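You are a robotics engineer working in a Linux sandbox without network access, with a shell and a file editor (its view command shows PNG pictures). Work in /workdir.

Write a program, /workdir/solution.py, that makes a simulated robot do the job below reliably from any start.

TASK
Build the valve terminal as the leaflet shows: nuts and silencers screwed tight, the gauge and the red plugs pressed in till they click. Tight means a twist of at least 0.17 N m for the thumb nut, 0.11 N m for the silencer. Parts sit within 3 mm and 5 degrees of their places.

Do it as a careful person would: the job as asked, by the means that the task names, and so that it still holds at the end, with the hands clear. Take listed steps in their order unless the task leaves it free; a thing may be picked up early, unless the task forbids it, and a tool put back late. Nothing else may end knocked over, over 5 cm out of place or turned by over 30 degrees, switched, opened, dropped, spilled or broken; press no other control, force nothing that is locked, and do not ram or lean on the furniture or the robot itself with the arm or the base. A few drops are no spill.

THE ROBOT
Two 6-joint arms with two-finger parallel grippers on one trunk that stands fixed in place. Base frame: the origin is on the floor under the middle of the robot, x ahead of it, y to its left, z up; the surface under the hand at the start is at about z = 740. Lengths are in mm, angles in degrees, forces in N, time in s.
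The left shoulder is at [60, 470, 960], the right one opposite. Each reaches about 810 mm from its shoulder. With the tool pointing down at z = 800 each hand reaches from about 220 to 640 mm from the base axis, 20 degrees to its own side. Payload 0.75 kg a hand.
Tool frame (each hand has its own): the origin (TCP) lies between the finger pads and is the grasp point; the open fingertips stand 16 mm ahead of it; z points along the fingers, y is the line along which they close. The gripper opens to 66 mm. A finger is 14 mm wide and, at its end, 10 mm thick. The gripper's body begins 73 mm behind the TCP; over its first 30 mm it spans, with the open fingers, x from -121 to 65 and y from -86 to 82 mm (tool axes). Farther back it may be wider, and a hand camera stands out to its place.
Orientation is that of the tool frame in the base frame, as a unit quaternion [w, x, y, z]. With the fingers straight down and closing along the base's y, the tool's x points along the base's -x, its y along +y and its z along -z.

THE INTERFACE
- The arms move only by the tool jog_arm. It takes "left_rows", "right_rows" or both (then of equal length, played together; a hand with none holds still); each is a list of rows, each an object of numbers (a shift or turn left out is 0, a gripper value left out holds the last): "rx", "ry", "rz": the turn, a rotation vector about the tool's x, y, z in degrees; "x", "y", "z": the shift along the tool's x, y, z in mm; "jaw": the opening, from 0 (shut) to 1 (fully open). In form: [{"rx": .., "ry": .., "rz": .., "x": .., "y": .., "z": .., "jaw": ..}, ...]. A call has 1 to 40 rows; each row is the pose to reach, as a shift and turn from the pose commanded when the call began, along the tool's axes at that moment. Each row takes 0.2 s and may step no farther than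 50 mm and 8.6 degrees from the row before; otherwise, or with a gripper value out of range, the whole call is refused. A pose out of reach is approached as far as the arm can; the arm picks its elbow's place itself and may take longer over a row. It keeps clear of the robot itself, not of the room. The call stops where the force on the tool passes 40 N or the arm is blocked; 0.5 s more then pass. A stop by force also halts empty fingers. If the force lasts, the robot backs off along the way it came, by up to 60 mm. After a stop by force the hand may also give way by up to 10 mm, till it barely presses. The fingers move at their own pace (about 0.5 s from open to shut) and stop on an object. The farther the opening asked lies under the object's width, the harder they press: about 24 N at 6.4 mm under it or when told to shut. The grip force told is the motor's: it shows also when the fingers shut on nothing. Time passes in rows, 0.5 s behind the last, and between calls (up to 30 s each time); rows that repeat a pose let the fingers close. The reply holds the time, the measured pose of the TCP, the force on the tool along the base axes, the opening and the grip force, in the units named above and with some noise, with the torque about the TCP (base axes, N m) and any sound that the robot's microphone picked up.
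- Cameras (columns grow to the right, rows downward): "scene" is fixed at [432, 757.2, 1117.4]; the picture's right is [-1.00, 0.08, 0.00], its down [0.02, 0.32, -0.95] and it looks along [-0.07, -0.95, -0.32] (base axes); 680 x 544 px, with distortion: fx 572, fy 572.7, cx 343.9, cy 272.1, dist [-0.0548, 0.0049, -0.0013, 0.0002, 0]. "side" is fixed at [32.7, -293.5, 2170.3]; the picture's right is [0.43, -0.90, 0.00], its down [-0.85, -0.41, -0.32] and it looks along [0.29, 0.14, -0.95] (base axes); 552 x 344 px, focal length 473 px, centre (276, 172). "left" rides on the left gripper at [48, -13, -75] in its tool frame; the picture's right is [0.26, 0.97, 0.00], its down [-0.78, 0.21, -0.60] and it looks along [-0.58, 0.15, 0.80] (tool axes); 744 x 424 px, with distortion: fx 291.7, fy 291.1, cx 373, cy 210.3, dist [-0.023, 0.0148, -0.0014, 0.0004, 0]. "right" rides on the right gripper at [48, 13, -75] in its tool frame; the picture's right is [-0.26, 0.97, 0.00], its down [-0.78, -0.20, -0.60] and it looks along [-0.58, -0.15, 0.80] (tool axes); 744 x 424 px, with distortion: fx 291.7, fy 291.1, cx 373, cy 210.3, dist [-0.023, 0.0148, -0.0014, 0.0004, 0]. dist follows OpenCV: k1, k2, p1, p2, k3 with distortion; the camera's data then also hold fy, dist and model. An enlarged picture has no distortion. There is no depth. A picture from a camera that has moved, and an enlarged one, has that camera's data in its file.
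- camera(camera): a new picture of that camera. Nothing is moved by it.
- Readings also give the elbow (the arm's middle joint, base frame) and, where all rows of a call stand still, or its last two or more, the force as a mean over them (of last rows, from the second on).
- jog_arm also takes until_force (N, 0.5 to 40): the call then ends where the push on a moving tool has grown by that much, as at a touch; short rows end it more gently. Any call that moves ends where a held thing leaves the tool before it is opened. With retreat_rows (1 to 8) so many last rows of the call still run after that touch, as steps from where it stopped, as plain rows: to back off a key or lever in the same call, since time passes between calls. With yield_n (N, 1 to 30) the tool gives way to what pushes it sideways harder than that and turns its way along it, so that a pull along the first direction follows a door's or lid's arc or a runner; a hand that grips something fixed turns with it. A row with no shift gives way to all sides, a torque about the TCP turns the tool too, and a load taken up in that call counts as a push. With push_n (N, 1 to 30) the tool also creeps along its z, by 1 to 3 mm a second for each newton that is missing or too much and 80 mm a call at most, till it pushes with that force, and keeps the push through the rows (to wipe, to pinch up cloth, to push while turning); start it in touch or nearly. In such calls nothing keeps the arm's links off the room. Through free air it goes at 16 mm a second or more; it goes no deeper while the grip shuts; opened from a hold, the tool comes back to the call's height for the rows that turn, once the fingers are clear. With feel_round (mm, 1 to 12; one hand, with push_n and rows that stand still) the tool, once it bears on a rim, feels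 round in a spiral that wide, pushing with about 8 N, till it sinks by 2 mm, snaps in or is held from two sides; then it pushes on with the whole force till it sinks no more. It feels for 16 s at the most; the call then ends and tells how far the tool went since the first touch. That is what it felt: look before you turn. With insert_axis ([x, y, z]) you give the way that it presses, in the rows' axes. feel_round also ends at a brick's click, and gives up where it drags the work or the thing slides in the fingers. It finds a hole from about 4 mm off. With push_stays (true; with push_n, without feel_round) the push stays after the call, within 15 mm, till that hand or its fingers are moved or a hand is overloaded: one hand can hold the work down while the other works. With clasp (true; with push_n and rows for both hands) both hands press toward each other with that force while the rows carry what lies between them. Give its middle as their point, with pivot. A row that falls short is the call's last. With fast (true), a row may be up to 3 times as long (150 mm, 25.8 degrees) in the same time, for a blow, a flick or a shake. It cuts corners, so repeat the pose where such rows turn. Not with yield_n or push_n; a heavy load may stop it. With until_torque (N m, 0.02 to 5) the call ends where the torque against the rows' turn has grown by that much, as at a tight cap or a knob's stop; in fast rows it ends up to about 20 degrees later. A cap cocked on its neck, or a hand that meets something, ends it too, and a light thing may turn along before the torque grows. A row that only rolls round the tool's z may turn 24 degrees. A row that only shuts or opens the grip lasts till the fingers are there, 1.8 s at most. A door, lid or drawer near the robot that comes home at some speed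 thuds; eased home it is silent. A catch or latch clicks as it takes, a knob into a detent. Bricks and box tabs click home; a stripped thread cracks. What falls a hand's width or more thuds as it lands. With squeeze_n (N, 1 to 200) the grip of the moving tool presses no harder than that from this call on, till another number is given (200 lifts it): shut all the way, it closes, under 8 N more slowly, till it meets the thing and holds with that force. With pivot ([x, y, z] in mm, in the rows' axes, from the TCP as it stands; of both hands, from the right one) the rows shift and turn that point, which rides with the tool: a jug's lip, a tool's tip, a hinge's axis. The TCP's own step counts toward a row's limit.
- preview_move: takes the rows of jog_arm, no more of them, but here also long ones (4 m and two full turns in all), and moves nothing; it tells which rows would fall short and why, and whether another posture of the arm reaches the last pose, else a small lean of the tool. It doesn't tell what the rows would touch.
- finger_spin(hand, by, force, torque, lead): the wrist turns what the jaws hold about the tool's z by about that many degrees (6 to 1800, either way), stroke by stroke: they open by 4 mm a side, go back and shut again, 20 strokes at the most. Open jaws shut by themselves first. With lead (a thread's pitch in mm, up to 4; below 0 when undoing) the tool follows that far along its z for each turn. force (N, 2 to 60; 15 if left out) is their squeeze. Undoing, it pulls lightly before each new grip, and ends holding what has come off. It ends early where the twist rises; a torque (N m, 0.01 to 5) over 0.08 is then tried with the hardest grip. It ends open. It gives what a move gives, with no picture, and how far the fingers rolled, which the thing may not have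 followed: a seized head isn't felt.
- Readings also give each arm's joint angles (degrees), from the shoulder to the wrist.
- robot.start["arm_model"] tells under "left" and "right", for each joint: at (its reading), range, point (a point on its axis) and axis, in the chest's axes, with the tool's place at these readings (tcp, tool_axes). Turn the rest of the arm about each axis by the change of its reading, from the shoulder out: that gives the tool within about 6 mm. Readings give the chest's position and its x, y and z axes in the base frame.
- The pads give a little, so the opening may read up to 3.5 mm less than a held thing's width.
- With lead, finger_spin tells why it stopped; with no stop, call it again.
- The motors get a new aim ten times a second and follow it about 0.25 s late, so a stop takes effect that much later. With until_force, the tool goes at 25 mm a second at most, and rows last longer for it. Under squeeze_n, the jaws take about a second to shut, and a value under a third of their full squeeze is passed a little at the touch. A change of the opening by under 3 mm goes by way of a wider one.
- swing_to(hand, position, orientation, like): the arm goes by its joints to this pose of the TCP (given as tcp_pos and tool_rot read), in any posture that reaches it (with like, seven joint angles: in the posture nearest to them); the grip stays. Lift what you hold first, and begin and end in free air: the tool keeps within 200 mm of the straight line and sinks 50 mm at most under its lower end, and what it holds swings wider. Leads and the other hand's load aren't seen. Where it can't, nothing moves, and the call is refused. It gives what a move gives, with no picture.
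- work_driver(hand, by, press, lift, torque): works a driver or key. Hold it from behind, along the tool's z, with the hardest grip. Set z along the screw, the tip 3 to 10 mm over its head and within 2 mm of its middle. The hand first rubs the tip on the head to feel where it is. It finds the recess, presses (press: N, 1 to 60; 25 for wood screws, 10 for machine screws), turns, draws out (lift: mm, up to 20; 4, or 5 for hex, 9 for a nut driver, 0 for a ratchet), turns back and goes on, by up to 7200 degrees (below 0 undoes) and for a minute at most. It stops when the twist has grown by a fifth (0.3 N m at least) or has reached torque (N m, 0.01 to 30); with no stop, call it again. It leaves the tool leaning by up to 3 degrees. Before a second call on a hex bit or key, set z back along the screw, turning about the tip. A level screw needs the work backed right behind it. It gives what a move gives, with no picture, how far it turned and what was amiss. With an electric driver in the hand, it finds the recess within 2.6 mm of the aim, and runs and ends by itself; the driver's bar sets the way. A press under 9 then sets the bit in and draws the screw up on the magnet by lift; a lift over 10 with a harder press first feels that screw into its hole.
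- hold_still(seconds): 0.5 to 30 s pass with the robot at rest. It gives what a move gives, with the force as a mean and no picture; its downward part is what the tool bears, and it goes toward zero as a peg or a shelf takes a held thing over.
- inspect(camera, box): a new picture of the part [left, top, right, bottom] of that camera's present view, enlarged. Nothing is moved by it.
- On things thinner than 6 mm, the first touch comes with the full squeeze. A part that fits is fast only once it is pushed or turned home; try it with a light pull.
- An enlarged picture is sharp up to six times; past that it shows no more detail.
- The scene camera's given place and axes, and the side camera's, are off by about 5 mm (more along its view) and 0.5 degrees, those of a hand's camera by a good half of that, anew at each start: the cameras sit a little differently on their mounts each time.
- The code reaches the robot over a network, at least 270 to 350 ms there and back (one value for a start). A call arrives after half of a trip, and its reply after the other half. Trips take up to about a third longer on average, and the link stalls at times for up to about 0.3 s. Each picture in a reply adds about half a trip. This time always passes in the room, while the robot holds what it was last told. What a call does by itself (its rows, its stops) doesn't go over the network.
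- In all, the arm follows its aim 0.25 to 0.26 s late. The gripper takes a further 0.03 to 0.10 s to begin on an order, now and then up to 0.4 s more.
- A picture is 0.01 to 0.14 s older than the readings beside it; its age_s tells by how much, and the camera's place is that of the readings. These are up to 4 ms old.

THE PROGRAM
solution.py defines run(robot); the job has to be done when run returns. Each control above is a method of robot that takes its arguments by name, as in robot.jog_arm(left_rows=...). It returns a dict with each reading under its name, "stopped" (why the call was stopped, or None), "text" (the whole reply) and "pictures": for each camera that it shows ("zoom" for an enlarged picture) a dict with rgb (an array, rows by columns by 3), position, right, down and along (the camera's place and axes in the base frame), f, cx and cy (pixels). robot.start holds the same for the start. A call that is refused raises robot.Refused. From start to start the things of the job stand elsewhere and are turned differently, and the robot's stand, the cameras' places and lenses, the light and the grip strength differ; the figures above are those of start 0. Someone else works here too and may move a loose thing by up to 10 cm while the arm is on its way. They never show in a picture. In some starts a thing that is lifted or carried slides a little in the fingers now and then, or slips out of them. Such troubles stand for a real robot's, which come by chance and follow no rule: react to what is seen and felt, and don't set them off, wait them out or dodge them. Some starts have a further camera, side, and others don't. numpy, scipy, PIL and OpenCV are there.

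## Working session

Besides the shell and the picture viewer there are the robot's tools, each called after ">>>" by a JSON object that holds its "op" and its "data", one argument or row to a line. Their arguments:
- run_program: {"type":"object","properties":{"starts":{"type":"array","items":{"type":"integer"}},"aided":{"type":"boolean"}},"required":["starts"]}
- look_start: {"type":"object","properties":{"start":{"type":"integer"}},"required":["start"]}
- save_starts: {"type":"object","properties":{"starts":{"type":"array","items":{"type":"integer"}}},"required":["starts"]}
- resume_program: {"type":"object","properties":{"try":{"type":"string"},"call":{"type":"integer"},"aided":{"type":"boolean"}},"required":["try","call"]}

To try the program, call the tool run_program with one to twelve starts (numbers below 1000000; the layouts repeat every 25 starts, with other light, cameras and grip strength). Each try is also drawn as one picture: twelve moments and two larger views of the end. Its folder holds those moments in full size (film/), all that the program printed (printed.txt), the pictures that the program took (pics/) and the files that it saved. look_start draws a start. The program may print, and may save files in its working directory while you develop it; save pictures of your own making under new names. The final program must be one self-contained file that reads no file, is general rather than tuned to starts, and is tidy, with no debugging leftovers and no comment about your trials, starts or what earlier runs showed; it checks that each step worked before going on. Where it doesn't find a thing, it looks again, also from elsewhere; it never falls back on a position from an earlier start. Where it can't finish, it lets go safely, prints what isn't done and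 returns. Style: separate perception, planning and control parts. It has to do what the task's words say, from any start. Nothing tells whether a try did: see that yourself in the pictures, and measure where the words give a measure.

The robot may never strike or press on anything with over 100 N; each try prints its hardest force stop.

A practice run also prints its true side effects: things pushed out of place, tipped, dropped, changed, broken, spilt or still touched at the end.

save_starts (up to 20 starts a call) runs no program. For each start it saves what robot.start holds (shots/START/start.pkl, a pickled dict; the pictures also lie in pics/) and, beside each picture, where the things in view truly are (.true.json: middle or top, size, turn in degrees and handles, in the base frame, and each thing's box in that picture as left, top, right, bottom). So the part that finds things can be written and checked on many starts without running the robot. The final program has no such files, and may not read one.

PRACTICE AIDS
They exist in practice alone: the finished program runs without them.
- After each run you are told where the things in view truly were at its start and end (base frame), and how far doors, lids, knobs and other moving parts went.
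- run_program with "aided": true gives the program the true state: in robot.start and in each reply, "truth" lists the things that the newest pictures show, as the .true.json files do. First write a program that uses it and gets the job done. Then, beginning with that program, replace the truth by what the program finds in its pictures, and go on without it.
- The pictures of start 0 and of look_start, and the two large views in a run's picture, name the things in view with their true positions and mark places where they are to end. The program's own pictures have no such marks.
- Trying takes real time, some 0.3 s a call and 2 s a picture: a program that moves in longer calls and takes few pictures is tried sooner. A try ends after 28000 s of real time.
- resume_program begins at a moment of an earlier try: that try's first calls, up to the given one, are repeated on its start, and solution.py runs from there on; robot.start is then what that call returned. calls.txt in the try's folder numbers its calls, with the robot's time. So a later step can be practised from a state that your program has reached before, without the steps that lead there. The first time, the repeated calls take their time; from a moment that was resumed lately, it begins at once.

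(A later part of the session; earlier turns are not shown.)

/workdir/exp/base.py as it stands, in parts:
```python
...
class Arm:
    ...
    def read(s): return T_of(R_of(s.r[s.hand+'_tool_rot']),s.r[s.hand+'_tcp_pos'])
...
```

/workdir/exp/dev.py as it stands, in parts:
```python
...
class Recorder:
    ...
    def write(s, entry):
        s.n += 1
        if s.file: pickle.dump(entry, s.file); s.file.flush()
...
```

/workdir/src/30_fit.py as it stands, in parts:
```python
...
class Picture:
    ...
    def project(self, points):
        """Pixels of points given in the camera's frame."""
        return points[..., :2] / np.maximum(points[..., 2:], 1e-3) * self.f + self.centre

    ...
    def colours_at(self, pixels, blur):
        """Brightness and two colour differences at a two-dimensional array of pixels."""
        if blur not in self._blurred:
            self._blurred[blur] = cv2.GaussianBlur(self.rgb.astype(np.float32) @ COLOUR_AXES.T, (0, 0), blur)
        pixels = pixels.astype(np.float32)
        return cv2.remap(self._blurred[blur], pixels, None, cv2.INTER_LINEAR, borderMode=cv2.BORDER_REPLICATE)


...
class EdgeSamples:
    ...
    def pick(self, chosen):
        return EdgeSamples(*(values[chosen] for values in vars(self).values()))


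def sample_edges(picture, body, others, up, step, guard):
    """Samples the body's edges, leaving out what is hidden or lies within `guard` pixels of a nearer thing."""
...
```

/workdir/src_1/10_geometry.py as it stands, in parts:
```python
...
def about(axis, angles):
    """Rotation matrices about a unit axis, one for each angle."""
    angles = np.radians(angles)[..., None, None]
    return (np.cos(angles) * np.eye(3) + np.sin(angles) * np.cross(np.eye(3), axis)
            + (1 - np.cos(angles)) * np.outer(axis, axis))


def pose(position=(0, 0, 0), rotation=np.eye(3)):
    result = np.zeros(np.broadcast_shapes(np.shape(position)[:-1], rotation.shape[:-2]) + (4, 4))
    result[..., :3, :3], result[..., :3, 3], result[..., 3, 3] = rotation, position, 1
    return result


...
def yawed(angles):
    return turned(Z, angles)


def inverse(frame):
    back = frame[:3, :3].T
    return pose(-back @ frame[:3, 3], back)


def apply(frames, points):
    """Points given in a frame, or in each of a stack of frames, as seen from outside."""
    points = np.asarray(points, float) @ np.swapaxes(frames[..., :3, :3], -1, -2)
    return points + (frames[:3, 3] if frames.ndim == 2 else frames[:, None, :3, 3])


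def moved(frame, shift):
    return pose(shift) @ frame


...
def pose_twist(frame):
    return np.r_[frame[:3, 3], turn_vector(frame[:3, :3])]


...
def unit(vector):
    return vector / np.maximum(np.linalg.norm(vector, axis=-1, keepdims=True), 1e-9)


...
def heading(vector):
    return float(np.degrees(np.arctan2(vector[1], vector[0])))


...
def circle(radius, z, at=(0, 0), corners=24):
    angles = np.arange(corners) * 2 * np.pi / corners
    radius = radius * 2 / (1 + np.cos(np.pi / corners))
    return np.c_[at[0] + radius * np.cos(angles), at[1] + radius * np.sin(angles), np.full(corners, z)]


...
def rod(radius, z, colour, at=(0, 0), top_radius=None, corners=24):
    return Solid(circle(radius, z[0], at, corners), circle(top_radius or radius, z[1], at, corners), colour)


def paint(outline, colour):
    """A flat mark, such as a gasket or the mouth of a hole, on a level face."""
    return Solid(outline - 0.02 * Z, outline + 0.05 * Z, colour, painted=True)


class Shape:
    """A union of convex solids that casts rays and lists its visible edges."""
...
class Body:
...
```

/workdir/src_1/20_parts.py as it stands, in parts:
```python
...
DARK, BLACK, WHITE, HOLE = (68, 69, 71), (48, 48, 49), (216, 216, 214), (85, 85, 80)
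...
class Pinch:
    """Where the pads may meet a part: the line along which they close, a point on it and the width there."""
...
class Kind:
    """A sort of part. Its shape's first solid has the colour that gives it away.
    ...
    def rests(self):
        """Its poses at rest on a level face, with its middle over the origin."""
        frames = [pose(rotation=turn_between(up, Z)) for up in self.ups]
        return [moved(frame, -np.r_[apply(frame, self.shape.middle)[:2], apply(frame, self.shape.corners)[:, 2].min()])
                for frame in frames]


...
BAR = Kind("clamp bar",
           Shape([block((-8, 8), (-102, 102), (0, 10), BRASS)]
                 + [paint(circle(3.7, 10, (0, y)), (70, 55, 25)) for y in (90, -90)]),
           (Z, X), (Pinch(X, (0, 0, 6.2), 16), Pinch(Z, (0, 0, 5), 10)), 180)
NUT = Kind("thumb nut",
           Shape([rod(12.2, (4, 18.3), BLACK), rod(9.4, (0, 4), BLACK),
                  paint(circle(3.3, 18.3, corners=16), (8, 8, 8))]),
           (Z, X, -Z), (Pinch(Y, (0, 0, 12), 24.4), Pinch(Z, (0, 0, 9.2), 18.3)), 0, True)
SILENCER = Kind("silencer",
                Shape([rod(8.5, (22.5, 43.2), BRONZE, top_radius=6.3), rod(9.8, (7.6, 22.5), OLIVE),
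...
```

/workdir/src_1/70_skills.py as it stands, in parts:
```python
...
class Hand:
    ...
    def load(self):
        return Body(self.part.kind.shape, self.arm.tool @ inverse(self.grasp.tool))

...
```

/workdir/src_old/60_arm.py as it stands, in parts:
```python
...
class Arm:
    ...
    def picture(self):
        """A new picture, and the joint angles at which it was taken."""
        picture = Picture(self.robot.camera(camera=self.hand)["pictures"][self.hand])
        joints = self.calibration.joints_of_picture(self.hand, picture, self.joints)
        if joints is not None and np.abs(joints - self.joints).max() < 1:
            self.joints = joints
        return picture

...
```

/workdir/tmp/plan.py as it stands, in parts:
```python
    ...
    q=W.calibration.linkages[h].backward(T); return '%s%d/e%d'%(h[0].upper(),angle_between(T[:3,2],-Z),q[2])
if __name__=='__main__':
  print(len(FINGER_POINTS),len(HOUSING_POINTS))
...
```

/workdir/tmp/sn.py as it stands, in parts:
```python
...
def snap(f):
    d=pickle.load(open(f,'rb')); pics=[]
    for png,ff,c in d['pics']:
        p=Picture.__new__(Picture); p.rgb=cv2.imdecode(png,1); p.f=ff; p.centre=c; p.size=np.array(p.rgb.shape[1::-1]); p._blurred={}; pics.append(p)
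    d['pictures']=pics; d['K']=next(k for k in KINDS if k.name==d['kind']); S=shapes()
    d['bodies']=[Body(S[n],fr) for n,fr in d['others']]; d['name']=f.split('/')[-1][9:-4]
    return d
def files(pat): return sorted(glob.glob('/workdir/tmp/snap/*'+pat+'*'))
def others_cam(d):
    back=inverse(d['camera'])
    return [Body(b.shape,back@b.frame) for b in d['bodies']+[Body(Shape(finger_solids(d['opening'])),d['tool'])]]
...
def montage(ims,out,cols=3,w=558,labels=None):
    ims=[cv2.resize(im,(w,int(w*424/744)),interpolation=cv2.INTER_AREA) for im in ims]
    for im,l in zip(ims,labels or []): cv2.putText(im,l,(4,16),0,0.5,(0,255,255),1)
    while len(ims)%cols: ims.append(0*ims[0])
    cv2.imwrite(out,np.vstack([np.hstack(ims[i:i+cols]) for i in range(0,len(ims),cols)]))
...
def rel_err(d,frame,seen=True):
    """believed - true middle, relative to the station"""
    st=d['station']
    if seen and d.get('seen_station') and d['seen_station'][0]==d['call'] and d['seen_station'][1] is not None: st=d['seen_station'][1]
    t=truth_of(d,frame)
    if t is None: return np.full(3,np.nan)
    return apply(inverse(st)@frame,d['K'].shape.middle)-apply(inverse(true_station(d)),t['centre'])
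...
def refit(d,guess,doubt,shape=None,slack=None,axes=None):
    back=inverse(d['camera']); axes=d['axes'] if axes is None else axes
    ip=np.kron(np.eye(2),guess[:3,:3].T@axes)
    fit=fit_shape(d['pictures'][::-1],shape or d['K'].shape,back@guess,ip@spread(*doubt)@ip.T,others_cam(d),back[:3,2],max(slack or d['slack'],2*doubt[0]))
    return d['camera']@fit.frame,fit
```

```bash
cd /workdir && cat src/80*; cat exp/dev.py exp/main.py exp/cfg.py mk
```

```text
# ======================================================================================
# The job
# ======================================================================================

class Job:
    """`doubtful` are the seats to look at after a trouble, and `is_stale` tells that loose parts may have moved."""

    STATION_VIEWS = ((340, 20, 0), (240, 70, 10), (230, -30, -10), (230, 45, 30), (200, 110, 0),
                     (300, -10, 15), (280, 90, -10), (260, 0, -15), (320, 45, 10))
    TABLE_VIEWS = {"left": ((350, 150, 0, -20), (400, 150, 0, -10), (450, 300, -30, -20)),
                   "right": ((250, 0, 0, -10), (400, -225, 60, -10), (400, -300, 0, -20), (400, -375, 60, -20),
                             (500, -375, 60, -20), (350, -525, 0, -20))}
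    VIEW_CHANGES = ((0, 0, 0, 0), (-30, 40, -45, 12), (30, -40, 40, 8))
    ATTEMPTS, MOST_STOPS = 7, 4

    def __init__(self, robot):
        self.world = World(Calibration(robot.start))
        self.hands = {name: Hand(robot, name, self.world) for name in HANDS}
        self.doubtful = []
        self.is_stale = True

    def _use(self, name):
        """That hand, once the other is out of its way."""
        for hand in self.hands.values():
            if hand.name != name:
                hand.park()
        return self.hands[name]

    def _use_nearer(self, step):
        seat = (self.world.station @ step.seat)[:3, 3]
        return self._use(min(HANDS, key=lambda name: np.linalg.norm(self.hands[name].arm.linkage.shoulder - seat)))

    def _calibrate(self):
        """Finds the station, and from several views of it learns where each hand truly is."""
        calibration = self.world.calibration
        for hand in self.hands.values():
            hand.arm.swing(hand.arm.joints_for(Hand.PARKING[hand.name]))
        for name in HANDS[::-1]:
            hand = self._use(name)
            for view in self.STATION_VIEWS:
                target = apply(self.world.station, (-30 if calibration.sightings else -60, 0, 0))
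                hand.move_to(view_pose(calibration, name, target, *view), FULL_OPENING)
                hand.eye.shoot()
                hand.eye.station()
                if calibration.knows(name) == 5:
                    break
            if calibration.knows(name) < 3:
                raise Trouble(f"the {name} camera does not find the manifold")
        note("calibration", calibration.values.reshape(5, 6))

    def _survey(self, kind):
        """Looks the table over, and again from elsewhere while no part of that kind is found."""
        for change in self.VIEW_CHANGES:
            views = []
            for name, places in self.TABLE_VIEWS.items():
                hand = self._use(name)
                for x, y, yaw, tilt in np.add(places, change):
                    hand.move_to(hand_pose((x, y, 1010), yaw, tilt), FULL_OPENING)
                    views.append(hand.eye.view())
            self.world.take_stock(views)
            note("stock", [(part.kind.name, *apply(part.frame, part.kind.shape.middle).round().tolist()) for part in self.world.loose])
            if self.world.loose_of(kind):
                self.is_stale = False
                return
        raise Trouble(f"no {kind.name} is to be seen")

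    def _best_pick(self, plan):
        return plan.pick({name: hand.arm.tool for name, hand in self.hands.items()})

    def _take(self, plan):
        """Looks at the plan's part from near by and picks it up; returns the hand that holds it."""
        part, pick, sunk = plan.part, self._best_pick(plan), 0.0
        for _ in range(3):
            if pick is None:
                break
            frame = self._use(pick.hand).look_at(part, pick)
            sunk = min(0.0, apply(frame, part.kind.shape.corners)[:, 2].min() - TABLE_TOP)
            note("seen", part.kind.name, pose_twist(inverse(part.frame) @ frame), sunk)
            part.frame, before = raised(frame, -sunk), pick
            pick = self._best_pick(plan)
            if pick is not None and pick.hand == before.hand and angle_between(pick.tool[:3, 0], before.tool[:3, 0]) < 35:
                break
        if pick is None:
            raise Trouble(f"the {part.kind.name} can't be grasped where it lies")
        note("pick", pick.hand, pick.cost, pose_twist(pick.grasp.tool), pick.grasp.width, pick.opening, pick.tool[:3, 3], pick.tool[:3, 2])
        hand = self._use(pick.hand)
        hand.pick_up(part, pick, raised(pick.tool, sunk))
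        return hand

    def _bring(self, plan):
        """Moves the plan's part to where the plan ends, by way of stops if need be."""
        for _ in range(self.MOST_STOPS + 1):
            hand = self._take(plan)
            frame, is_seat = plan.place(hand.name, hand.grasp)
            if frame is None:
                raise Trouble(f"there is no place for the {plan.kind.name} as it is held")
            if is_seat:
                self.doubtful = [plan.step] + ([] if BAR_STEP in self.world.seated else list(self.world.seated))
                hand.install(plan.step, inverse(plan.station) @ frame)
                return self._check(plan.step, hand)
            hand.set_down(frame)
            if plan.step is None:
                return
        raise Trouble(f"the {plan.kind.name} does not come to its seat")

    def _fill(self, step):
        """Brings the handiest part into the step's seat; a neighbour that bars all grasps is first put aside."""
        world = self.world
        if not world.astray(step) and (self.is_stale or not world.loose_of(step.kind)):
            self._survey(step.kind)
        plans = [Plan(world, part, step) for part in world.astray(step) or world.loose_of(step.kind)]
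        costs = [getattr(self._best_pick(plan), "cost", np.inf) for plan in plans]
        plan = plans[int(np.argmin(costs))]
        if np.isinf(min(costs)):
            self._bring(Plan(world, world.neighbour(plan.part), None, away_from=plan.part))
            plan = Plan(world, plan.part, step)
        self._bring(plan)
        note("DONE", step)

    def _check(self, step, hand=None):
        """Makes sure by a look that the step's part sits right."""
        (hand or self._use_nearer(step)).check_seat(step)
        if step not in self.world.seated:
            self.doubtful = [other for other in self.doubtful if other is not step]
            raise Trouble(f"{step} does not sit right")
        self.doubtful = []

    def _turn(self, step, work):
        """Does one piece of screwing on the step's part, lets go and looks at it; returns what the work does."""
        hand, self.doubtful = self._use_nearer(step), [step]
        result = work(Screwing(hand, step))
        hand.let_go(Strokes.ROOM)
        self._check(step, hand)
        return result

    def _tighten(self, step):
        world = self.world
        if step in world.turned_home:
            return
        is_tight = self._turn(step, Screwing.tighten)
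        if world.seated[step] > 1.8:
            raise Trouble(f"{step} has not come down to its seat")
        world.turned_home.add(step)
        if is_tight:
            world.fast.add(step)
        note("TIGHT", step, is_tight)

    def _clamp(self):
        """Tightens the nuts only when both are nearly home, since one alone would lever the bar up."""
        first, second = NUT_STEPS
        if first not in self.world.turned_home:
            for _ in range(3):
                if self.world.seated[first] > Screwing.WAITING_HEIGHT + 0.7:
                    self._turn(first, Screwing.run_near)
            self._turn(second, Screwing.run_home_and_ease)
        self._tighten(first)
        self._tighten(second)

    def _complete(self, step):
        """Does what is left to do of the step."""
        if step not in self.world.seated:
            self._fill(step)
        if step is NUT_STEPS[-1]:
            self._clamp()
        elif step in SILENCER_STEPS:
            self._tighten(step)

    def _review(self):
        """After a trouble: empties the hands, and finds out what is in the seats that they have been at."""
        self.is_stale = True
        for hand in self.hands.values():
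            hand.get_free()
        while self.doubtful:
            self._use_nearer(self.doubtful[0]).check_seat(self.doubtful[0])
            del self.doubtful[0]

    def _insist(self, step, then_check):
        """Completes all steps up to this one and looks at some earlier ones again, starting afresh after any trouble."""
        for attempt in range(self.ATTEMPTS):
            try:
                if attempt:
                    self._review()
                for due in STEPS[:STEPS.index(step) + 1]:
                    self._complete(due)
                for earlier in then_check:
                    self._check(earlier)
                return
            except Trouble as trouble:
                print(f"Trouble with {step}: {trouble}.")
                note("TROUBLE", step, trouble)
        raise Trouble(f"{self.ATTEMPTS} attempts at {step} have failed")

    def build(self):
        self._calibrate()
        checks = {VALVE_STEPS[-1]: VALVE_STEPS[:-1], PLUG_STEPS[-1]: [GAUGE_STEP, PLUG_STEPS[0]]}
        for step in STEPS:
            self._insist(step, checks.get(step, ()))

    def finish(self):
        """Leaves the hands empty and clear, and tells what isn't done."""
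        for hand in sorted(self.hands.values(), key=lambda hand: hand.part is None):
            for _ in range(3):
                try:
                    hand.get_free()
                    hand.park()
                    break
                except Trouble as trouble:
                    print(f"Trouble while clearing up: {trouble}.")
        for step in STEPS:
            if not self.world.is_done(step):
                print(f"Not done: {step}" + (" is in place but was not found fast." if step in self.world.seated else "."))
        if all(map(self.world.is_done, STEPS)):
            print("The valve terminal is built.")


def job(robot):
    job = Job(robot)
    try:
        job.build()
    except Trouble as trouble:
        print(f"Stopped: {trouble}.")
    job.finish()


# ---- development only ----
import pickle, time, traceback
np.set_printoptions(precision=2, suppress=True, linewidth=200)
NOTES = []
CLOCK = [0, 0.0]
TRUTH = []
TIME_CAP = [1e9]
def note(*a):
    import io
    s = io.StringIO(); print('[%d %.0f]' % tuple(CLOCK), *[round(x, 2) if isinstance(x, float) else x for x in a], file=s); NOTES.append(s.getvalue())
def pack(reply):
    r = dict(reply)
    if r.get('pictures'):
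        r['pictures'] = {k: {**{a: b for a, b in p.items() if a != 'rgb'}, 'png': cv2.imencode('.png', np.ascontiguousarray(p['rgb'][:, :, ::-1]), [cv2.IMWRITE_PNG_COMPRESSION, 1])[1]} for k, p in r['pictures'].items()}
    return r
def unpack(reply):
    r = dict(reply)
    if r.get('pictures'):
        r['pictures'] = {k: {**p, 'rgb': cv2.imdecode(p['png'], 1)[:, :, ::-1]} for k, p in r['pictures'].items()}
    return r
class EndOfLog(BaseException): pass
def load_log(run):
    import glob
    with open(glob.glob('/workdir/runs/%s*/log.pkl' % run)[0], 'rb') as f:
        while True:
            try: x = pickle.load(f)
            except EOFError: return
            if isinstance(x, list): yield from x
            else: yield x
class Recorder:
    """Logs calls; the first `upto` calls are answered from an old log."""
    def __init__(s, robot, old=None, upto=0):
        s.robot, s.old, s.upto, s.n = robot, old, upto, 0
        s.start = unpack(next(old)[2]) if old else robot.start
        s.Refused = robot.Refused if robot else ValueError
        s.file = open('log.pkl', 'wb') if robot else None
        s.write(('start', {}, pack(s.start)))
    def write(s, entry):
        s.n += 1
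        if s.file: pickle.dump(entry, s.file); s.file.flush()
    def __getattr__(s, name):
        def call(**kw):
            n = s.n; CLOCK[0] = n
            if n <= s.upto:
                entry = next(s.old, None)
                if entry is None: raise EndOfLog()
                if entry[0] != name: note('REPLAY DIFFERS', n, name, entry[0]); print(NOTES[-1]); raise EndOfLog()
                s.write(entry); r = entry[2]
                if isinstance(r, str): raise s.Refused(r)
                r = unpack(r)
            else:
                if s.robot is None: raise EndOfLog()
                try: r = getattr(s.robot, name)(**kw)
                except s.Refused as e:
                    s.write((name, kw, str(e))); note('REFUSED', name, e); raise
                s.write((name, kw, pack(r)))
            if 'time' in r: CLOCK[1] = r['time']
            if name == 'camera': TRUTH[:] = r.get('truth') or []
            if name == 'inspect': TRUTH.extend(r.get('truth') or [])
            if CLOCK[1] > TIME_CAP[0]: print('time cap'); raise EndOfLog()
            extra = [l for l in r.get('text', '').split('\n') if l and not l.startswith(('time', 'left_', 'right_', 'chest', 'left joints allow', 'right joints allow', 'truth', 'stops so far'))]
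            if extra and name not in ('camera', 'inspect'): note('TEXT', name, ' | '.join(extra)[:400])
            return r
        return call
REPLAY = None
def dev_run(robot, job):
    old, upto = (load_log(REPLAY[0]), REPLAY[1]) if REPLAY else (None, 0)
    rec = Recorder(robot, old, upto)
    try: job(rec)
    except EndOfLog: pass
    except Exception: note(traceback.format_exc()); print(traceback.format_exc()[-400:])
    finally:
        note('CPU', time.process_time())
        if robot is not None: open('notes.txt', 'w').write(''.join(NOTES))
    return rec
DEV_STOP = True
DRAW = None
SHAPE_NAMES = {id(MANIFOLD): 'manifold', **{id(k.shape): k.name for k in KINDS}}
def draw(pic, bodies, others, up):
    im = pic.rgb[:, :, ::-1].copy()
    for i, b in enumerate(bodies):
        s = sample_edges(pic, b, bodies[:i] + bodies[i + 1:] + others, up, 3, 1)
        for p, c in zip(s.pixels, s.contrast):
            q = np.round(p).astype(int); im[q[1], q[0]] = (0, 255, 255) if np.linalg.norm(c) > 10 else (255, 0, 255)
    return im
def note_fit(eye, shape, guess, fit, others):
    note('fit', SHAPE_NAMES[id(shape)], fit.support, fit.samples, pose_twist(inverse(guess) @ fit.frame))
    if DRAW and DRAW[0] <= CLOCK[0] <= DRAW[1]:
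        for k, pic in enumerate(eye.pictures):
            cv2.imwrite('/workdir/tmp/v/%04d_%d_%s_%d.png' % (CLOCK[0], len(NOTES), SHAPE_NAMES[id(shape)].split()[0], k), draw(pic, [Body(shape, fit.frame)], others, inverse(eye.camera)[:3, 2]))
def note_truth(tag, kind, frame, eye):
    names = {BAR: 'clamp bar', NUT: 'thumb nut', SILENCER: 'silencer', PLUG: 'blanking plug', GAUGE: 'pressure gauge', BLANK: 'blanking block'}
    items = [t for t in TRUTH if t['name'] == names.get(kind, 'solenoid valve')]
    if frame is None: note('truth', tag, kind.name, 'unseen', [(t['centre'], t['yaw'], t['tilt']) for t in items][:3])
    elif items:
        middle = apply(frame, kind.shape.middle); t = min(items, key=lambda t: np.linalg.norm(middle - t['centre']))
        note('truth', tag, eye.hand, kind.name, middle - t['centre'], 'yaw', wrap(heading(frame[:, 0]) - t['yaw'] - 90), 'tilt', angle_between(frame[:3, 2], Z), t['tilt'], t['centre'], t['yaw'])
def run(robot): dev_run(robot, job)
Job.ATTEMPTS = 4
TIME_CAP[0] = 3300
#!/bin/bash
# mk [extra files] : builds a development solution.py
cd /workdir; cat src/[1-8]*.py exp/dev.py exp/main.py "$@" > solution.py; python3 -m py_compile solution.py
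```

```bash
cd /workdir && cat tmp/sn.py; cat tmp/snap.py; ls tmp/snap | sed 's/.*_\(loose\|held\|seat\)_/\1 /' | sort | uniq -c; cat tmp/a4.py
```

```text
import glob,pickle,sys
exec(''.join(open(f).read() for f in sorted(glob.glob('/workdir/src/[1-4]*.py'))+['/workdir/exp/dev.py']))
def shapes(): return {'manifold':MANIFOLD,'bench':BENCH,'leaflet':LEAFLET,**{k.name:k.shape for k in KINDS}}
def snap(f):
    d=pickle.load(open(f,'rb')); pics=[]
    for png,ff,c in d['pics']:
        p=Picture.__new__(Picture); p.rgb=cv2.imdecode(png,1); p.f=ff; p.centre=c; p.size=np.array(p.rgb.shape[1::-1]); p._blurred={}; pics.append(p)
    d['pictures']=pics; d['K']=next(k for k in KINDS if k.name==d['kind']); S=shapes()
    d['bodies']=[Body(S[n],fr) for n,fr in d['others']]; d['name']=f.split('/')[-1][9:-4]
    return d
def files(pat): return sorted(glob.glob('/workdir/tmp/snap/*'+pat+'*'))
def others_cam(d):
    back=inverse(d['camera'])
    return [Body(b.shape,back@b.frame) for b in d['bodies']+[Body(Shape(finger_solids(d['opening'])),d['tool'])]]
def overlay(d,frame,k=-1,shape=None):
    back=inverse(d['camera'])
    return draw(d['pictures'][k],[Body(shape or d['K'].shape,back@frame)],others_cam(d),back[:3,2])
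def montage(ims,out,cols=3,w=558,labels=None):
    ims=[cv2.resize(im,(w,int(w*424/744)),interpolation=cv2.INTER_AREA) for im in ims]
    for im,l in zip(ims,labels or []): cv2.putText(im,l,(4,16),0,0.5,(0,255,255),1)
    while len(ims)%cols: ims.append(0*ims[0])
    cv2.imwrite(out,np.vstack([np.hstack(ims[i:i+cols]) for i in range(0,len(ims),cols)]))
def run(): pass
TN={'clamp bar':'clamp bar','thumb nut':'thumb nut','silencer':'silencer','red plug':'blanking plug','gauge':'pressure gauge','blanking block':'blanking block'}
def true_station(d):
    p=d['station'][:3,3]; return pose((min((374,424),key=lambda v:abs(v-p[0])),min((-38,-88),key=lambda v:abs(v-p[1])),776))
def truth_of(d,frame):
    m=apply(frame,d['K'].shape.middle); it=[t for t in d['truth'] if t['name']==TN.get(d['kind'],'solenoid valve')]
    return min(it,key=lambda t:np.linalg.norm(m-t['centre'])) if it else None
def rel_err(d,frame,seen=True):
    """believed - true middle, relative to the station"""
    st=d['station']
    if seen and d.get('seen_station') and d['seen_station'][0]==d['call'] and d['seen_station'][1] is not None: st=d['seen_station'][1]
    t=truth_of(d,frame)
    if t is None: return np.full(3,np.nan)
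    return apply(inverse(st)@frame,d['K'].shape.middle)-apply(inverse(true_station(d)),t['centre'])
def at_station(d): return d.get('seen_station') and d['seen_station'][0]==d['call']
def refit(d,guess,doubt,shape=None,slack=None,axes=None):
    back=inverse(d['camera']); axes=d['axes'] if axes is None else axes
    ip=np.kron(np.eye(2),guess[:3,:3].T@axes)
    fit=fit_shape(d['pictures'][::-1],shape or d['K'].shape,back@guess,ip@spread(*doubt)@ip.T,others_cam(d),back[:3,2],max(slack or d['slack'],2*doubt[0]))
    return d['camera']@fit.frame,fit
import sys,os
RUN=run=sys.argv[1]
exec(open(f'/workdir/runs/{run}/solution.py').read())
REPLAY=(sys.argv[1],10**9)
NAMES={id(MANIFOLD):'manifold',id(BENCH):'bench',id(LEAFLET):'leaflet',**{id(k.shape):k.name for k in KINDS}}
LAST={}
_fp=Eye._fit_part
def fp(self,kind,guess,doubts,axes,others,slack):
    r=_fp(self,kind,guess,doubts,axes,others,slack)
    LAST.update(guess=guess,doubts=doubts,axes=axes,slack=slack,others=[(NAMES[id(b.shape)],b.frame) for b in others],raw=r)
    return r
Eye._fit_part=fp
_st=Eye.station
def st(self,held=()):
    r=_st(self,held); LAST['seen_station']=(CLOCK[0],r); return r
Eye.station=st
_nt=note_truth
def note_truth(tag,kind,frame,eye):
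    _nt(tag,kind,frame,eye)
    d=dict(LAST,tag=tag,kind=kind.name,call=CLOCK[0],run=RUN,hand=eye.hand,camera=eye.camera,tool=eye.arm.tool,opening=eye.arm.opening,frame=frame,
           station=eye.world.station,truth=list(TRUTH),pics=[(cv2.imencode('.png',p.rgb)[1],p.f,p.centre) for p in eye.pictures])
    pickle.dump(d,open('/workdir/tmp/snap/%s_%04d_%s_%s.pkl'%(RUN,CLOCK[0],tag,kind.name.split()[-1]),'wb'))
dev_run(None,job)
print(RUN,CLOCK)
    102 held bar.pkl
     45 held block.pkl
     13 held gauge.pkl
     63 held nut.pkl
     60 held plug.pkl
     28 held silencer.pkl
    162 held valve.pkl
     27 loose bar.pkl
     21 loose block.pkl
     10 loose gauge.pkl
     34 loose nut.pkl
     28 loose plug.pkl
     14 loose silencer.pkl
     78 loose valve.pkl
     28 seat bar.pkl
     19 seat block.pkl
     11 seat gauge.pkl
     95 seat nut.pkl
     58 seat plug.pkl
     20 seat silencer.pkl
    130 seat valve.pkl
exec(open('/workdir/tmp/sn.py').read())
def keep_depth(d,fr,z):
    m=apply(fr,d['K'].shape.middle); ray=m-d['camera'][:3,3]; tool=d['tool']
    return moved(fr,ray*(z-apply(inverse(tool),m)[2])/(ray@tool[:3,2]))
for kind in sys.argv[1:]:
    R=[]
    for f in files('_'+kind):
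        d=snap(f)
        if d['tag']=='loose': n=0; first=None
        if d['tag']=='held' and d['raw'] is not None:
            n+=1
            if n==1: z0=apply(inverse(d['tool'])@d['guess'],d['K'].shape.middle)[2]; first=True
            if at_station(d) and first:
                first=False
                e=rel_err(d,d['raw']); e0=rel_err(d,keep_depth(d,d['raw'],z0)); t=truth_of(d,d['raw'])
                R.append(np.r_[e,e0])
                if kind not in ('valve','block'): print(d['name'][:7],kind,e.round(1),e0.round(1),'tilt %.1f %d'%(angle_between(d['raw'][:3,2],Z),t['tilt']))
    R=np.array(R); print(kind,len(R),'mean',R.mean(0),'sd',R.std(0))
```

```bash
cd /workdir && cat src/35*
```

```text
# ======================================================================================
# Perception: finding loose things in wide pictures
# ======================================================================================

PALETTE = np.array([MAT, ALUMINIUM, GREY, DARK, BLACK, WHITE, BLUE, GREEN, ORANGE, RED, BRASS, OLIVE, BRONZE], float)
SHADES = np.array([(0.62, 1.45), (0.25, 1.3), (0.28, 1.3), (0.25, 1.7), (0.2, 2.0), (0.4, 1.2)] + 7 * [(0.33, 1.3)])
WORST_MISFIT = 90
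UNKNOWN = -1


def palette_indices(colours):
    return np.linalg.norm(np.asarray(colours, float)[..., None, :] - PALETTE, axis=-1).argmin(-1)


def colour_misfits(rgb):
    """How badly each colour of the palette explains each pixel, in any shade that the light may give it."""
    rgb = cv2.GaussianBlur(rgb.astype(np.float32), (0, 0), 0.6)
    power = np.sum(rgb ** 2, 2)
    misfits = []
    for colour, shades in zip(PALETTE.astype(np.float32), SHADES.astype(np.float32)):
        along, strength = rgb @ colour, colour @ colour
        shade = np.clip(along / strength, *shades)
        doubt = 3 + 0.017 * np.sqrt(power) + 0.17 * shade * max(0, np.linalg.norm(colour - colour.mean()) - 20)
        misfits.append(np.clip(10 * (power - 2 * shade * along + shade ** 2 * strength) / doubt ** 2, 0, WORST_MISFIT))
    return np.array(misfits).astype(np.uint8)


class View:
    """A wide picture, with what each pixel should show of the things that are known so far."""

    def __init__(self, picture, camera):
        self.picture, self.camera, self.eye = picture, camera, camera[:3, 3]
        self.misfits = colour_misfits(picture.rgb)
        self.depth = np.full(picture.rgb.shape[:2], np.inf, np.float32)
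        self.expected = np.full(picture.rgb.shape[:2], UNKNOWN, np.int8)
        self._background = None

    def add(self, body, colours_known=True):
        seen = Body(body.shape, inverse(self.camera) @ body.frame)
        corners, size = apply(seen.frame, body.shape.corners), self.picture.size
        outline = self.picture.project(corners) if corners[:, 2].min() > 1 else np.array([0 * size, size])
        (left, top), (right, bottom) = (np.clip([outline.min(0), outline.max(0) + 2], 0, size) // 2).astype(int)
        if right <= left or bottom <= top or corners[:, 2].max() < 1:
            return
        hits = cast_rays([seen], self.picture.rays(2 * grid(range(top, bottom), range(left, right))[:, ::-1] + 0.5))
        colours = palette_indices(body.shape.colours)[hits.solid] if colours_known else np.full(len(hits.solid), UNKNOWN)
        depth, colours = (values.reshape(bottom - top, -1).repeat(2, 0).repeat(2, 1) for values in (hits.depth, colours))
        window = np.s_[2 * top:2 * bottom, 2 * left:2 * right]
        nearer = depth < self.depth[window]
        self.depth[window][nearer], self.expected[window][nearer] = depth[nearer], colours[nearer]
        self._background = None

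    @property
    def background(self):
        """How badly the known things explain each pixel; below zero where nothing can be told."""
        if self._background is None:
            self._background = np.full(self.expected.shape, WORST_MISFIT, np.int16)
            for index in np.unique(self.expected):
                reach = 11 if index == UNKNOWN else 5
                near = cv2.dilate((self.expected == index).astype(np.uint8), np.ones((reach, reach), np.uint8)) > 0
                self._background[near] = np.minimum(self._background[near],
                                                    -1 if index == UNKNOWN else self.misfits[index][near])
            self._background[[0, -1]] = self._background[:, [0, -1]] = -1
        return self._background

    def _look_up(self, points, shifts):
        """The pixel of each point at each shift, as a flat index, and whether it shows."""
        rotation, picture = self.camera[:3, :3], self.picture
        x, y, z = (((points - self.eye) @ rotation).T[:, None].astype(np.float32)
                   + (shifts @ rotation).T[..., None].astype(np.float32))
        scale = np.float32(picture.f) / np.maximum(z, 1)
        u, v = (np.clip(values * scale + np.float32(centre + 0.5), 0, size - 1).astype(np.int32)
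                for values, centre, size in zip((x, y), picture.centre, picture.size))
        pixel = v * picture.size[0] + u
        return pixel, (z < self.depth.take(pixel) + 6) & (self.background.take(pixel) >= 0)

    def shows(self, points):
        return self._look_up(points, np.zeros((1, 3)))[1][0]

    def evidence(self, points, colours, shifts):
        """For each shift: how much better points of these colours would explain the picture, and how many show."""
        pixel, shown = self._look_up(points, shifts)
        gain = self.background.take(pixel) - self.misfits.take(pixel + colours * self.depth.size)
        return np.sum(gain * shown, -1) / WORST_MISFIT, shown.sum(-1)

    def blobs(self, shape):
        """Directions from the eye toward the patches in this shape's colour that nothing known explains."""
        mask = self.misfits[palette_indices(shape.colours[0])] < 0.35 * WORST_MISFIT
        mask &= self.background > 0.6 * WORST_MISFIT
        _, _, stats, middles = cv2.connectedComponentsWithStats(mask.astype(np.uint8))
        u, v = middles[1:].round().astype(int).T
        area = stats[1:, 4] * (np.minimum(self.depth[v, u], 600) / self.picture.f) ** 2
        chosen = (area > 45) & (area < 2500 + 8 * shape.radius ** 2) & (stats[1:, 4] > 14)
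        return self.picture.rays(middles[1:][chosen]) @ self.camera[:3, :3].T


@functools.cache
def surface_points(shape, direction, step):
    """Points of the shape that show along a direction, `step` mm apart across it, and their colours."""
    along = unit(np.array(direction))
    across = turn_between(Z, along)[:, :2].T
    reach = 1.1 * np.abs((shape.corners - shape.middle) @ across.T).max(0)
    rays = 400 * along + grid(span(reach[0], step), span(reach[1], step)) @ across
    eye = shape.middle - 400 * along
    depth, solid, _ = shape.cast(eye, rays)
    hit = solid >= 0
    return eye + rays[hit] * depth[hit, None], palette_indices(shape.colours)[solid[hit]]


@dataclass
class Match:
    """A pose of a thing; `score` is the area (mm²) of the pictures that it explains, `quality` the share."""
    frame: np.ndarray
    score: float
    quality: float


def best_match(views, shape, frames, shifts, step):
    """The best of these poses of the shape, each tried at all of the level shifts."""
    best = Match(frames[0], -np.inf, 0.0)
    for frame in frames:
        gain, shown, whole = np.zeros(len(shifts)), np.zeros(len(shifts)), 1
        for view in views:
            direction = np.round(5 * unit(shape.middle - (view.eye - frame[:3, 3]) @ frame[:3, :3]))
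            points, colours = surface_points(shape, tuple(direction), step)
            more = view.evidence(apply(frame, points), colours, shifts)
            gain, shown, whole = gain + more[0], shown + more[1], max(whole, len(points))
        index = gain.argmax()
        if gain[index] * step ** 2 > best.score:
            best = Match(moved(frame, shifts[index]), gain[index] * step ** 2, gain[index] / max(shown[index], whole))
    return best


def refined(views, shape, match, yaws, reach, step):
    """The best pose near a match."""
    middle = apply(match.frame, shape.middle)
    frames = [pose(middle) @ yawed(yaw) @ moved(match.frame, -middle) for yaw in yaws]
    return best_match(views, shape, frames, grid(span(reach, reach / 3), span(reach, reach / 3), [0]), step)


def clearest(views, point, count):
    """The views that show the most round this point, from the nearest."""
    around = point + grid(span(16, 8), span(16, 8), [0])
    merits = np.array([view.shows(around).mean() ** 2 / np.linalg.norm(point - view.eye) for view in views])
    return [views[index] for index in np.argsort(-merits)[:count] if merits[index] > 0]


def match_at_blob(views, kind, eye, ray, level):
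    """The pose at rest on that level in which a part of this kind best explains a patch of its colour."""
    shape, matches = kind.shape, []
    views = clearest(views, eye + ray * (level + 15 - eye[2]) / ray[2], 3)
    turn_step, step = (6, 3.0) if kind is BAR else (20, max(1.8, shape.radius / 11))
    for rest in kind.rests():
        upright = kind.is_round and abs(rest[2, 2]) > 0.9
        frames = [yawed(yaw) @ rest for yaw in ([0] if upright else range(0, 180 if kind is BAR else 360, turn_step))]
        keys = [apply(frame, shape.centres[0]) for frame in frames]
        frames = [moved(frame, eye + ray * (level + key[2] - eye[2]) / ray[2] - key) for frame, key in zip(frames, keys)]
        match = best_match(views, shape, frames, grid(span(8, 4), span(8, 4), [0]), step)
        for scale in (1.0, 0.5):
            if kind is BAR:
                match = best_match(views, shape, [match.frame], np.outer(span(90, 5), match.frame[:3, 1]), step)
            match = refined(views, shape, match, [0] if upright else scale * span(turn_step / 2, turn_step / 4),
                            5 * scale, step)
        matches.append(match)
        if match.quality > (0.72 if kind.is_round else 0.5):
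            break
    return max(matches, key=lambda match: match.score * (1.2 if match is matches[0] else 1))


def find_parts(views, kind, count, levels_under):
    """Poses of at most `count` parts of this kind, which then count as known in the views.

    `levels_under(eye, ray)` gives the heights of the faces on which a thing seen that way may rest."""
    blobs = [(view.eye, ray) for view in views for ray in view.blobs(kind.shape) if ray[2] < -0.1]
    blobs.sort(key=lambda blob: unit(blob[1])[2])
    matches, tried = [], []
    for eye, ray in blobs:
        if sum(match.quality > 0.55 for match in matches) >= 2 * count:
            break
        if any(np.linalg.norm(np.cross(unit(ray), point - eye)) < reach for point, reach in tried):
            continue
        for level in levels_under(eye, ray):
            match = match_at_blob(views, kind, eye, ray, level)
            tried.append((eye + ray * (level + 15 - eye[2]) / ray[2], 8))
            if match.quality > 0.3:
                matches.append(match)
            if match.quality > 0.5:
                tried.append((apply(match.frame, kind.shape.centres[0]), kind.shape.radii[0] * 0.8))
    found = []
    while matches and len(found) < count:
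        match = matches.pop(int(np.argmax([match.score * match.quality for match in matches])))
        middle = apply(match.frame, kind.shape.middle)
        again = best_match(clearest(views, middle, 5), kind.shape, [match.frame], np.zeros((1, 3)), 2.0)
        note('match', kind.name, middle, match.frame[2, :3], heading(match.frame[:, 0]), match.score, match.quality, again.quality)
        if again.quality > 0.3:
            found.append(match.frame)
            for view in views:
                view.add(Body(kind.shape, match.frame))
    return found


def find_leaflet(views, station):
    """The leaflet's pose; it stands somewhere behind the manifold and faces the robot."""
    behind = station @ pose((370, -60, -MANIFOLD_HEIGHT))
    match = best_match(views, LEAFLET, [behind @ yawed(yaw) for yaw in span(36, 9)],
                       grid(span(140, 20), span(300, 30), [0]), 25)
    for scale in (1.0, 0.5, 0.2):
        match = refined(views, LEAFLET, match, scale * span(6, 2), 24 * scale, 12)
    note('leaflet', match.frame[:3, 3], heading(match.frame[:, 0]), match.quality)
    return match.frame if match.quality > 0.15 else None
```

```bash
cd /workdir && python3 - <<'E'
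import re
s=open('src/20_parts.py').read()
old=s[s.index('NUT = Kind('):s.index('SILENCER = Kind(')]
new='''NUT = Kind("thumb nut",
           Shape([rod(12.2, (7, 18.2), BLACK), rod(7.5, (0, 7), BLACK),
                  paint(circle(3.3, 18.2, corners=16), (8, 8, 8))]),
           (Z, X, -Z), (Pinch(Y, (0, 0, 12.6), 24.4), Pinch(Z, (0, 0, 9.1), 18.2)), 0, True)
'''
s=s.replace(old,new)
open('src/20_parts.py','w').write(s)
E
cat > tmp/sup.py <<'E'
exec(open('/workdir/tmp/sn.py').read())
import random
part=int(sys.argv[1]); fs=files(''); random.seed(1); random.shuffle(fs)
by={}
for f in fs: by.setdefault(tuple(f[:-4].split('_')[-2:]),[]).append(f)
fs=[f for k,v in sorted(by.items()) for f in v[:(40 if k[1] in('nut','plug') else 20)]][part::2]
RAW=[]
_es=edges_shown
def edges_shown(picture,samples,frame):
    s=samples.pick(np.linalg.norm(samples.contrast,axis=1)>10)
    if len(s.edge):
        seen=apply(frame,s.points); out=[np.linalg.norm(s.contrast,axis=1)]
        for r0,r1 in ((1,.4),(1,.25),(1.5,.6)):
            across=s.normals*(r0+r1*picture.f/seen[:,2:])
            c=picture.colours_at(picture.project(seen)+np.array([-across,across]),0.8)
            out.append(np.sum((c[1]-c[0])*unit(s.contrast),axis=1))
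        RAW.append(np.array(out).T)
    return _es(picture,samples,frame)
def go(d,guess,doubt):
    RAW.clear(); fr,fit=refit(d,guess,doubt)
    return dict(frame=fr,support=fit.support,n=fit.samples,raw=np.concatenate(RAW) if RAW else np.zeros((0,4)),err=rel_err(d,fr),off=pose_twist(inverse(guess)@fr))
R=[]; rng=np.random.default_rng(part)
for f in fs:
    d=snap(f); K=d['K']; g=d['guess']
    rec=dict(name=d['name'],tag=d['tag'],kind=d['kind'],true=[go(d,g,db) for db in d['doubts']])
    if d['tag']!='held':
        a=rng.uniform(0,360); sh=about(Z,a)@X*(2*min(K.shape.radius,25)+8)
        if K is BAR: sh=g[:3,0]*35*rng.choice([-1,1])
        rec['away']=[go(d,moved(g,sh),db) for db in d['doubts']]
    if d['tag']=='loose' and d['raw'] is not None:
        mid=apply(d['raw'],K.shape.middle); low=apply(d['raw'],K.shape.corners)[:,2].min(); rec['rest']=[]
        for rest in K.rests():
            if abs(rest[2,:3]@d['raw'][2,:3])<0.9 or rest[2,:3]@d['raw'][2,:3]<0:
                rec['rest'].append(go(d,pose((mid[0],mid[1],low))@yawed(rng.uniform(0,360) if K.is_round else heading(d['raw'][:,0]))@rest,d['doubts'][0]))
    R.append(rec)
pickle.dump(R,open('/workdir/tmp/sup%d.pkl'%part,'wb'))
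E
time (./py tmp/sup.py 0 & ./py tmp/sup.py 1; wait)
```

```text
Still running in the background as job /tmp/bash_jobs.1000/1d67d49a6def (pid 2649).
```

```bash
cd /workdir && cat /tmp/bash_jobs.1000/1d67d49a6def/std*; cat > tmp/sup_a.py <<'E'
import pickle,numpy as np,sys
np.set_printoptions(precision=2,suppress=True,linewidth=220)
R=pickle.load(open('/workdir/tmp/sup0.pkl','rb'))+pickle.load(open('/workdir/tmp/sup1.pkl','rb'))
col,t0,t1=int(sys.argv[1]),float(sys.argv[2]),float(sys.argv[3])
def S(x): r=x['raw']; return (r[:,col]>t0+t1*r[:,0]).mean() if len(r)>=40 else 0
G={}
for r in R: G.setdefault((r['tag'],r['kind'].split()[-1]),[]).append(r)
for k,v in sorted(G.items()):
    t=np.sort([max(map(S,r['true'])) for r in v]); a=np.sort([max(map(S,r['away'])) for r in v if 'away' in r]); w=np.sort([max(map(S,r['rest'])) for r in v if r.get('rest')])
    print(k,'true',t[:5],'med %.2f'%np.median(t),'| away',a[-4:],'| rest',w[-4:])
E
./py tmp/sup_a.py 1 5 0.1; echo; ./py tmp/sup_a.py 1 5 0.2; echo; ./py tmp/sup_a.py 2 5 0.1
```

```text
real	12m22.562s
user	20m28.232s
sys	0m6.274s
('held', 'bar') true [0.67 0.82 0.84 0.84 0.86] med 0.93 | away [] | rest []
('held', 'block') true [0.79 0.82 0.83 0.86 0.87] med 0.92 | away [] | rest []
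('held', 'gauge') true [0.81 0.81 0.83 0.84 0.84] med 0.85 | away [] | rest []
('held', 'nut') true [0.61 0.65 0.77 0.77 0.82] med 0.94 | away [] | rest []
('held', 'plug') true [0.49 0.56 0.56 0.58 0.6 ] med 0.71 | away [] | rest []
('held', 'silencer') true [0.5  0.51 0.52 0.52 0.52] med 0.55 | away [] | rest []
('held', 'valve') true [0.55 0.6  0.6  0.62 0.63] med 0.77 | away [] | rest []
('loose', 'bar') true [0.97 0.97 1.   1.   1.  ] med 1.00 | away [0.89 0.95 1.   1.  ] | rest [0.65 0.67 0.69 0.71]
('loose', 'block') true [0.77 0.9  0.92 0.93 0.94] med 0.97 | away [0.23 0.25 0.39 0.43] | rest [0.85 0.86 0.97 1.  ]
('loose', 'gauge') true [0.89 0.9  0.91 0.97 0.98] med 0.98 | away [0.06 0.15 0.23 0.32] | rest [0.34 0.36 0.36 0.37]
('loose', 'nut') true [0.56 0.57 0.62 0.69 0.7 ] med 0.87 | away [0.2  0.3  0.4  0.46] | rest [0.96 0.96 0.97 0.99]
('loose', 'plug') true [0.76 0.83 0.88 0.89 0.9 ] med 1.00 | away [0.37 0.39 0.42 0.89] | rest [0.74 0.74 0.75 0.8 ]
('loose', 'silencer') true [0.61 0.63 0.64 0.69 0.7 ] med 0.73 | away [0.04 0.06 0.15 0.84] | rest [0.26 0.36 0.39 0.46]
('loose', 'valve') true [0.65 0.68 0.7  0.7  0.71] med 0.74 | away [0.25 0.25 0.29 0.33] | rest [0.33 0.34 0.43 0.48]
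('seat', 'bar') true [0.09 0.09 0.09 0.1  0.11] med 0.32 | away [0.3  0.3  0.31 0.37] | rest []
('seat', 'block') true [0.6  0.64 0.64 0.64 0.66] med 0.72 | away [0.45 0.5  0.51 0.66] | rest []
('seat', 'gauge') true [1. 1. 1. 1. 1.] med 1.00 | away [0.16 0.16 0.16 0.23] | rest []
('seat', 'nut') true [0.11 0.14 0.27 0.29 0.37] med 0.97 | away [0.57 0.57 0.57 0.62] | rest []
('seat', 'plug') true [1. 1. 1. 1. 1.] med 1.00 | away [0.44 0.52 0.53 0.58] | rest []
('seat', 'silencer') true [0.79 0.8  0.84 0.86 0.86] med 0.90 | away [0.12 0.12 0.19 0.21] | rest []
('seat', 'valve') true [0.75 0.75 0.76 0.77 0.8 ] med 0.84 | away [0.32 0.35 0.36 0.39] | rest []

('held', 'bar') true [0.49 0.67 0.76 0.77 0.78] med 0.84 | away [] | rest []
('held', 'block') true [0.77 0.77 0.78 0.8  0.81] med 0.88 | away [] | rest []
('held', 'gauge') true [0.78 0.78 0.79 0.79 0.79] med 0.83 | away [] | rest []
('held', 'nut') true [0.55 0.62 0.7  0.72 0.72] med 0.91 | away [] | rest []
('held', 'plug') true [0.32 0.34 0.37 0.38 0.39] med 0.53 | away [] | rest []
('held', 'silencer') true [0.42 0.43 0.43 0.43 0.44] med 0.46 | away [] | rest []
('held', 'valve') true [0.48 0.48 0.51 0.52 0.55] med 0.67 | away [] | rest []
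('loose', 'bar') true [0.9  0.97 1.   1.   1.  ] med 1.00 | away [0.89 0.94 1.   1.  ] | rest [0.64 0.67 0.69 0.71]
('loose', 'block') true [0.75 0.82 0.89 0.92 0.93] med 0.95 | away [0.2  0.25 0.39 0.41] | rest [0.81 0.83 0.85 0.98]
('loose', 'gauge') true [0.87 0.88 0.89 0.92 0.93] med 0.93 | away [0.06 0.12 0.23 0.28] | rest [0.32 0.35 0.35 0.36]
('loose', 'nut') true [0.3  0.35 0.36 0.43 0.52] med 0.76 | away [0.17 0.18 0.26 0.45] | rest [0.84 0.9  0.93 0.94]
('loose', 'plug') true [0.72 0.78 0.84 0.85 0.86] med 0.94 | away [0.31 0.35 0.38 0.87] | rest [0.68 0.69 0.72 0.8 ]
('loose', 'silencer') true [0.53 0.54 0.57 0.58 0.61] med 0.63 | away [0.03 0.04 0.15 0.82] | rest [0.2  0.25 0.31 0.34]
('loose', 'valve') true [0.61 0.61 0.63 0.64 0.66] med 0.71 | away [0.22 0.23 0.27 0.32] | rest [0.27 0.28 0.36 0.47]
('seat', 'bar') true [0.03 0.03 0.04 0.06 0.08] med 0.27 | away [0.17 0.27 0.3  0.34] | rest []
('seat', 'block') true [0.57 0.6  0.62 0.62 0.63] med 0.66 | away [0.36 0.45 0.47 0.65] | rest []
('seat', 'gauge') true [0.97 1.   1.   1.   1.  ] med 1.00 | away [0.1  0.15 0.16 0.2 ] | rest []
('seat', 'nut') true [0.08 0.11 0.19 0.21 0.22] med 0.92 | away [0.53 0.54 0.54 0.59] | rest []
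('seat', 'plug') true [0.98 0.99 0.99 0.99 0.99] med 1.00 | away [0.35 0.36 0.47 0.5 ] | rest []
('seat', 'silencer') true [0.6  0.67 0.68 0.69 0.69] med 0.71 | away [0.12 0.12 0.14 0.18] | rest []
('seat', 'valve') true [0.72 0.73 0.74 0.74 0.74] med 0.79 | away [0.28 0.28 0.36 0.37] | rest []

('held', 'bar') true [0.64 0.81 0.82 0.82 0.83] med 0.88 | away [] | rest []
('held', 'block') true [0.78 0.8  0.86 0.86 0.86] med 0.91 | away [] | rest []
('held', 'gauge') true [0.76 0.77 0.77 0.79 0.79] med 0.81 | away [] | rest []
('held', 'nut') true [0.57 0.61 0.76 0.78 0.81] med 0.93 | away [] | rest []
('held', 'plug') true [0.43 0.45 0.47 0.47 0.47] med 0.61 | away [] | rest []
('held', 'silencer') true [0.46 0.46 0.47 0.47 0.47] med 0.50 | away [] | rest []
('held', 'valve') true [0.56 0.57 0.57 0.58 0.63] med 0.74 | away [] | rest []
('loose', 'bar') true [0.97 0.97 1.   1.   1.  ] med 1.00 | away [0.89 0.94 1.   1.  ] | rest [0.65 0.67 0.69 0.71]
('loose', 'block') true [0.84 0.88 0.91 0.93 0.93] med 0.95 | away [0.2  0.25 0.39 0.43] | rest [0.78 0.81 0.91 0.97]
('loose', 'gauge') true [0.86 0.88 0.89 0.9  0.92] med 0.92 | away [0.06 0.13 0.23 0.27] | rest [0.32 0.35 0.36 0.36]
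('loose', 'nut') true [0.48 0.5  0.53 0.53 0.54] med 0.82 | away [0.18 0.21 0.28 0.44] | rest [0.87 0.87 0.88 0.91]
('loose', 'plug') true [0.69 0.79 0.86 0.89 0.9 ] med 0.96 | away [0.32 0.37 0.37 0.85] | rest [0.7  0.72 0.72 0.8 ]
('loose', 'silencer') true [0.54 0.54 0.55 0.6  0.62] med 0.66 | away [0.03 0.04 0.15 0.82] | rest [0.2  0.29 0.32 0.37]
('loose', 'valve') true [0.62 0.64 0.66 0.68 0.68] med 0.71 | away [0.23 0.24 0.27 0.32] | rest [0.3  0.32 0.39 0.47]
('seat', 'bar') true [0.06 0.08 0.09 0.09 0.1 ] med 0.30 | away [0.27 0.29 0.31 0.36] | rest []
('seat', 'block') true [0.59 0.63 0.64 0.65 0.67] med 0.70 | away [0.42 0.5  0.52 0.66] | rest []
('seat', 'gauge') true [1. 1. 1. 1. 1.] med 1.00 | away [0.14 0.16 0.16 0.22] | rest []
('seat', 'nut') true [0.1  0.12 0.22 0.24 0.33] med 0.95 | away [0.55 0.56 0.57 0.61] | rest []
('seat', 'plug') true [0.99 0.99 0.99 0.99 1.  ] med 1.00 | away [0.36 0.42 0.46 0.49] | rest []
('seat', 'silencer') true [0.67 0.71 0.73 0.73 0.73] med 0.77 | away [0.12 0.12 0.16 0.19] | rest []
('seat', 'valve') true [0.73 0.74 0.74 0.75 0.75] med 0.81 | away [0.29 0.35 0.35 0.39] | rest []
```

```bash
cd /workdir && cat > tmp/a5.py <<'E'
exec(open('/workdir/tmp/sn.py').read())
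def shown_overlay(d,frame,k=-1,shape=None):
    back=inverse(d['camera']); pic=d['pictures'][k]; fr=back@frame
    s=sample_edges(pic,Body(shape or d['K'].shape,fr),others_cam(d),back[:3,2],3,3.5)
    im=pic.rgb[:,:,::-1].copy(); known=np.linalg.norm(s.contrast,axis=1)>10
    sh=edges_shown(pic,s,fr); col=np.zeros((len(known),3),int)+(255,0,255); col[known]=np.where(sh[:,None],(0,255,0),(0,0,255))
    for p,c in zip(s.pixels,col): cv2.circle(im,tuple(np.round(p).astype(int).tolist()),1,c.tolist(),-1)
    return im
if __name__=='__main__':
  ims=[];L=[]
  for a in sys.argv[1].split(','):
    pat,n=a.split(':'); d=snap(files(pat)[int(n)])
    fr,fit=refit(d,d['guess'],d['doubts'][0]); ims.append(shown_overlay(d,fr)); L.append('%s %.2f'%(d['name'],fit.support))
  montage(ims,'/workdir/tmp/o.png',cols=2,w=744,labels=L)
E
./py tmp/a5.py seat_bar:0,seat_bar:9,held_silencer:3,held_plug:4,held_valve:7,loose_valve:3
```

```text
(no output)
```

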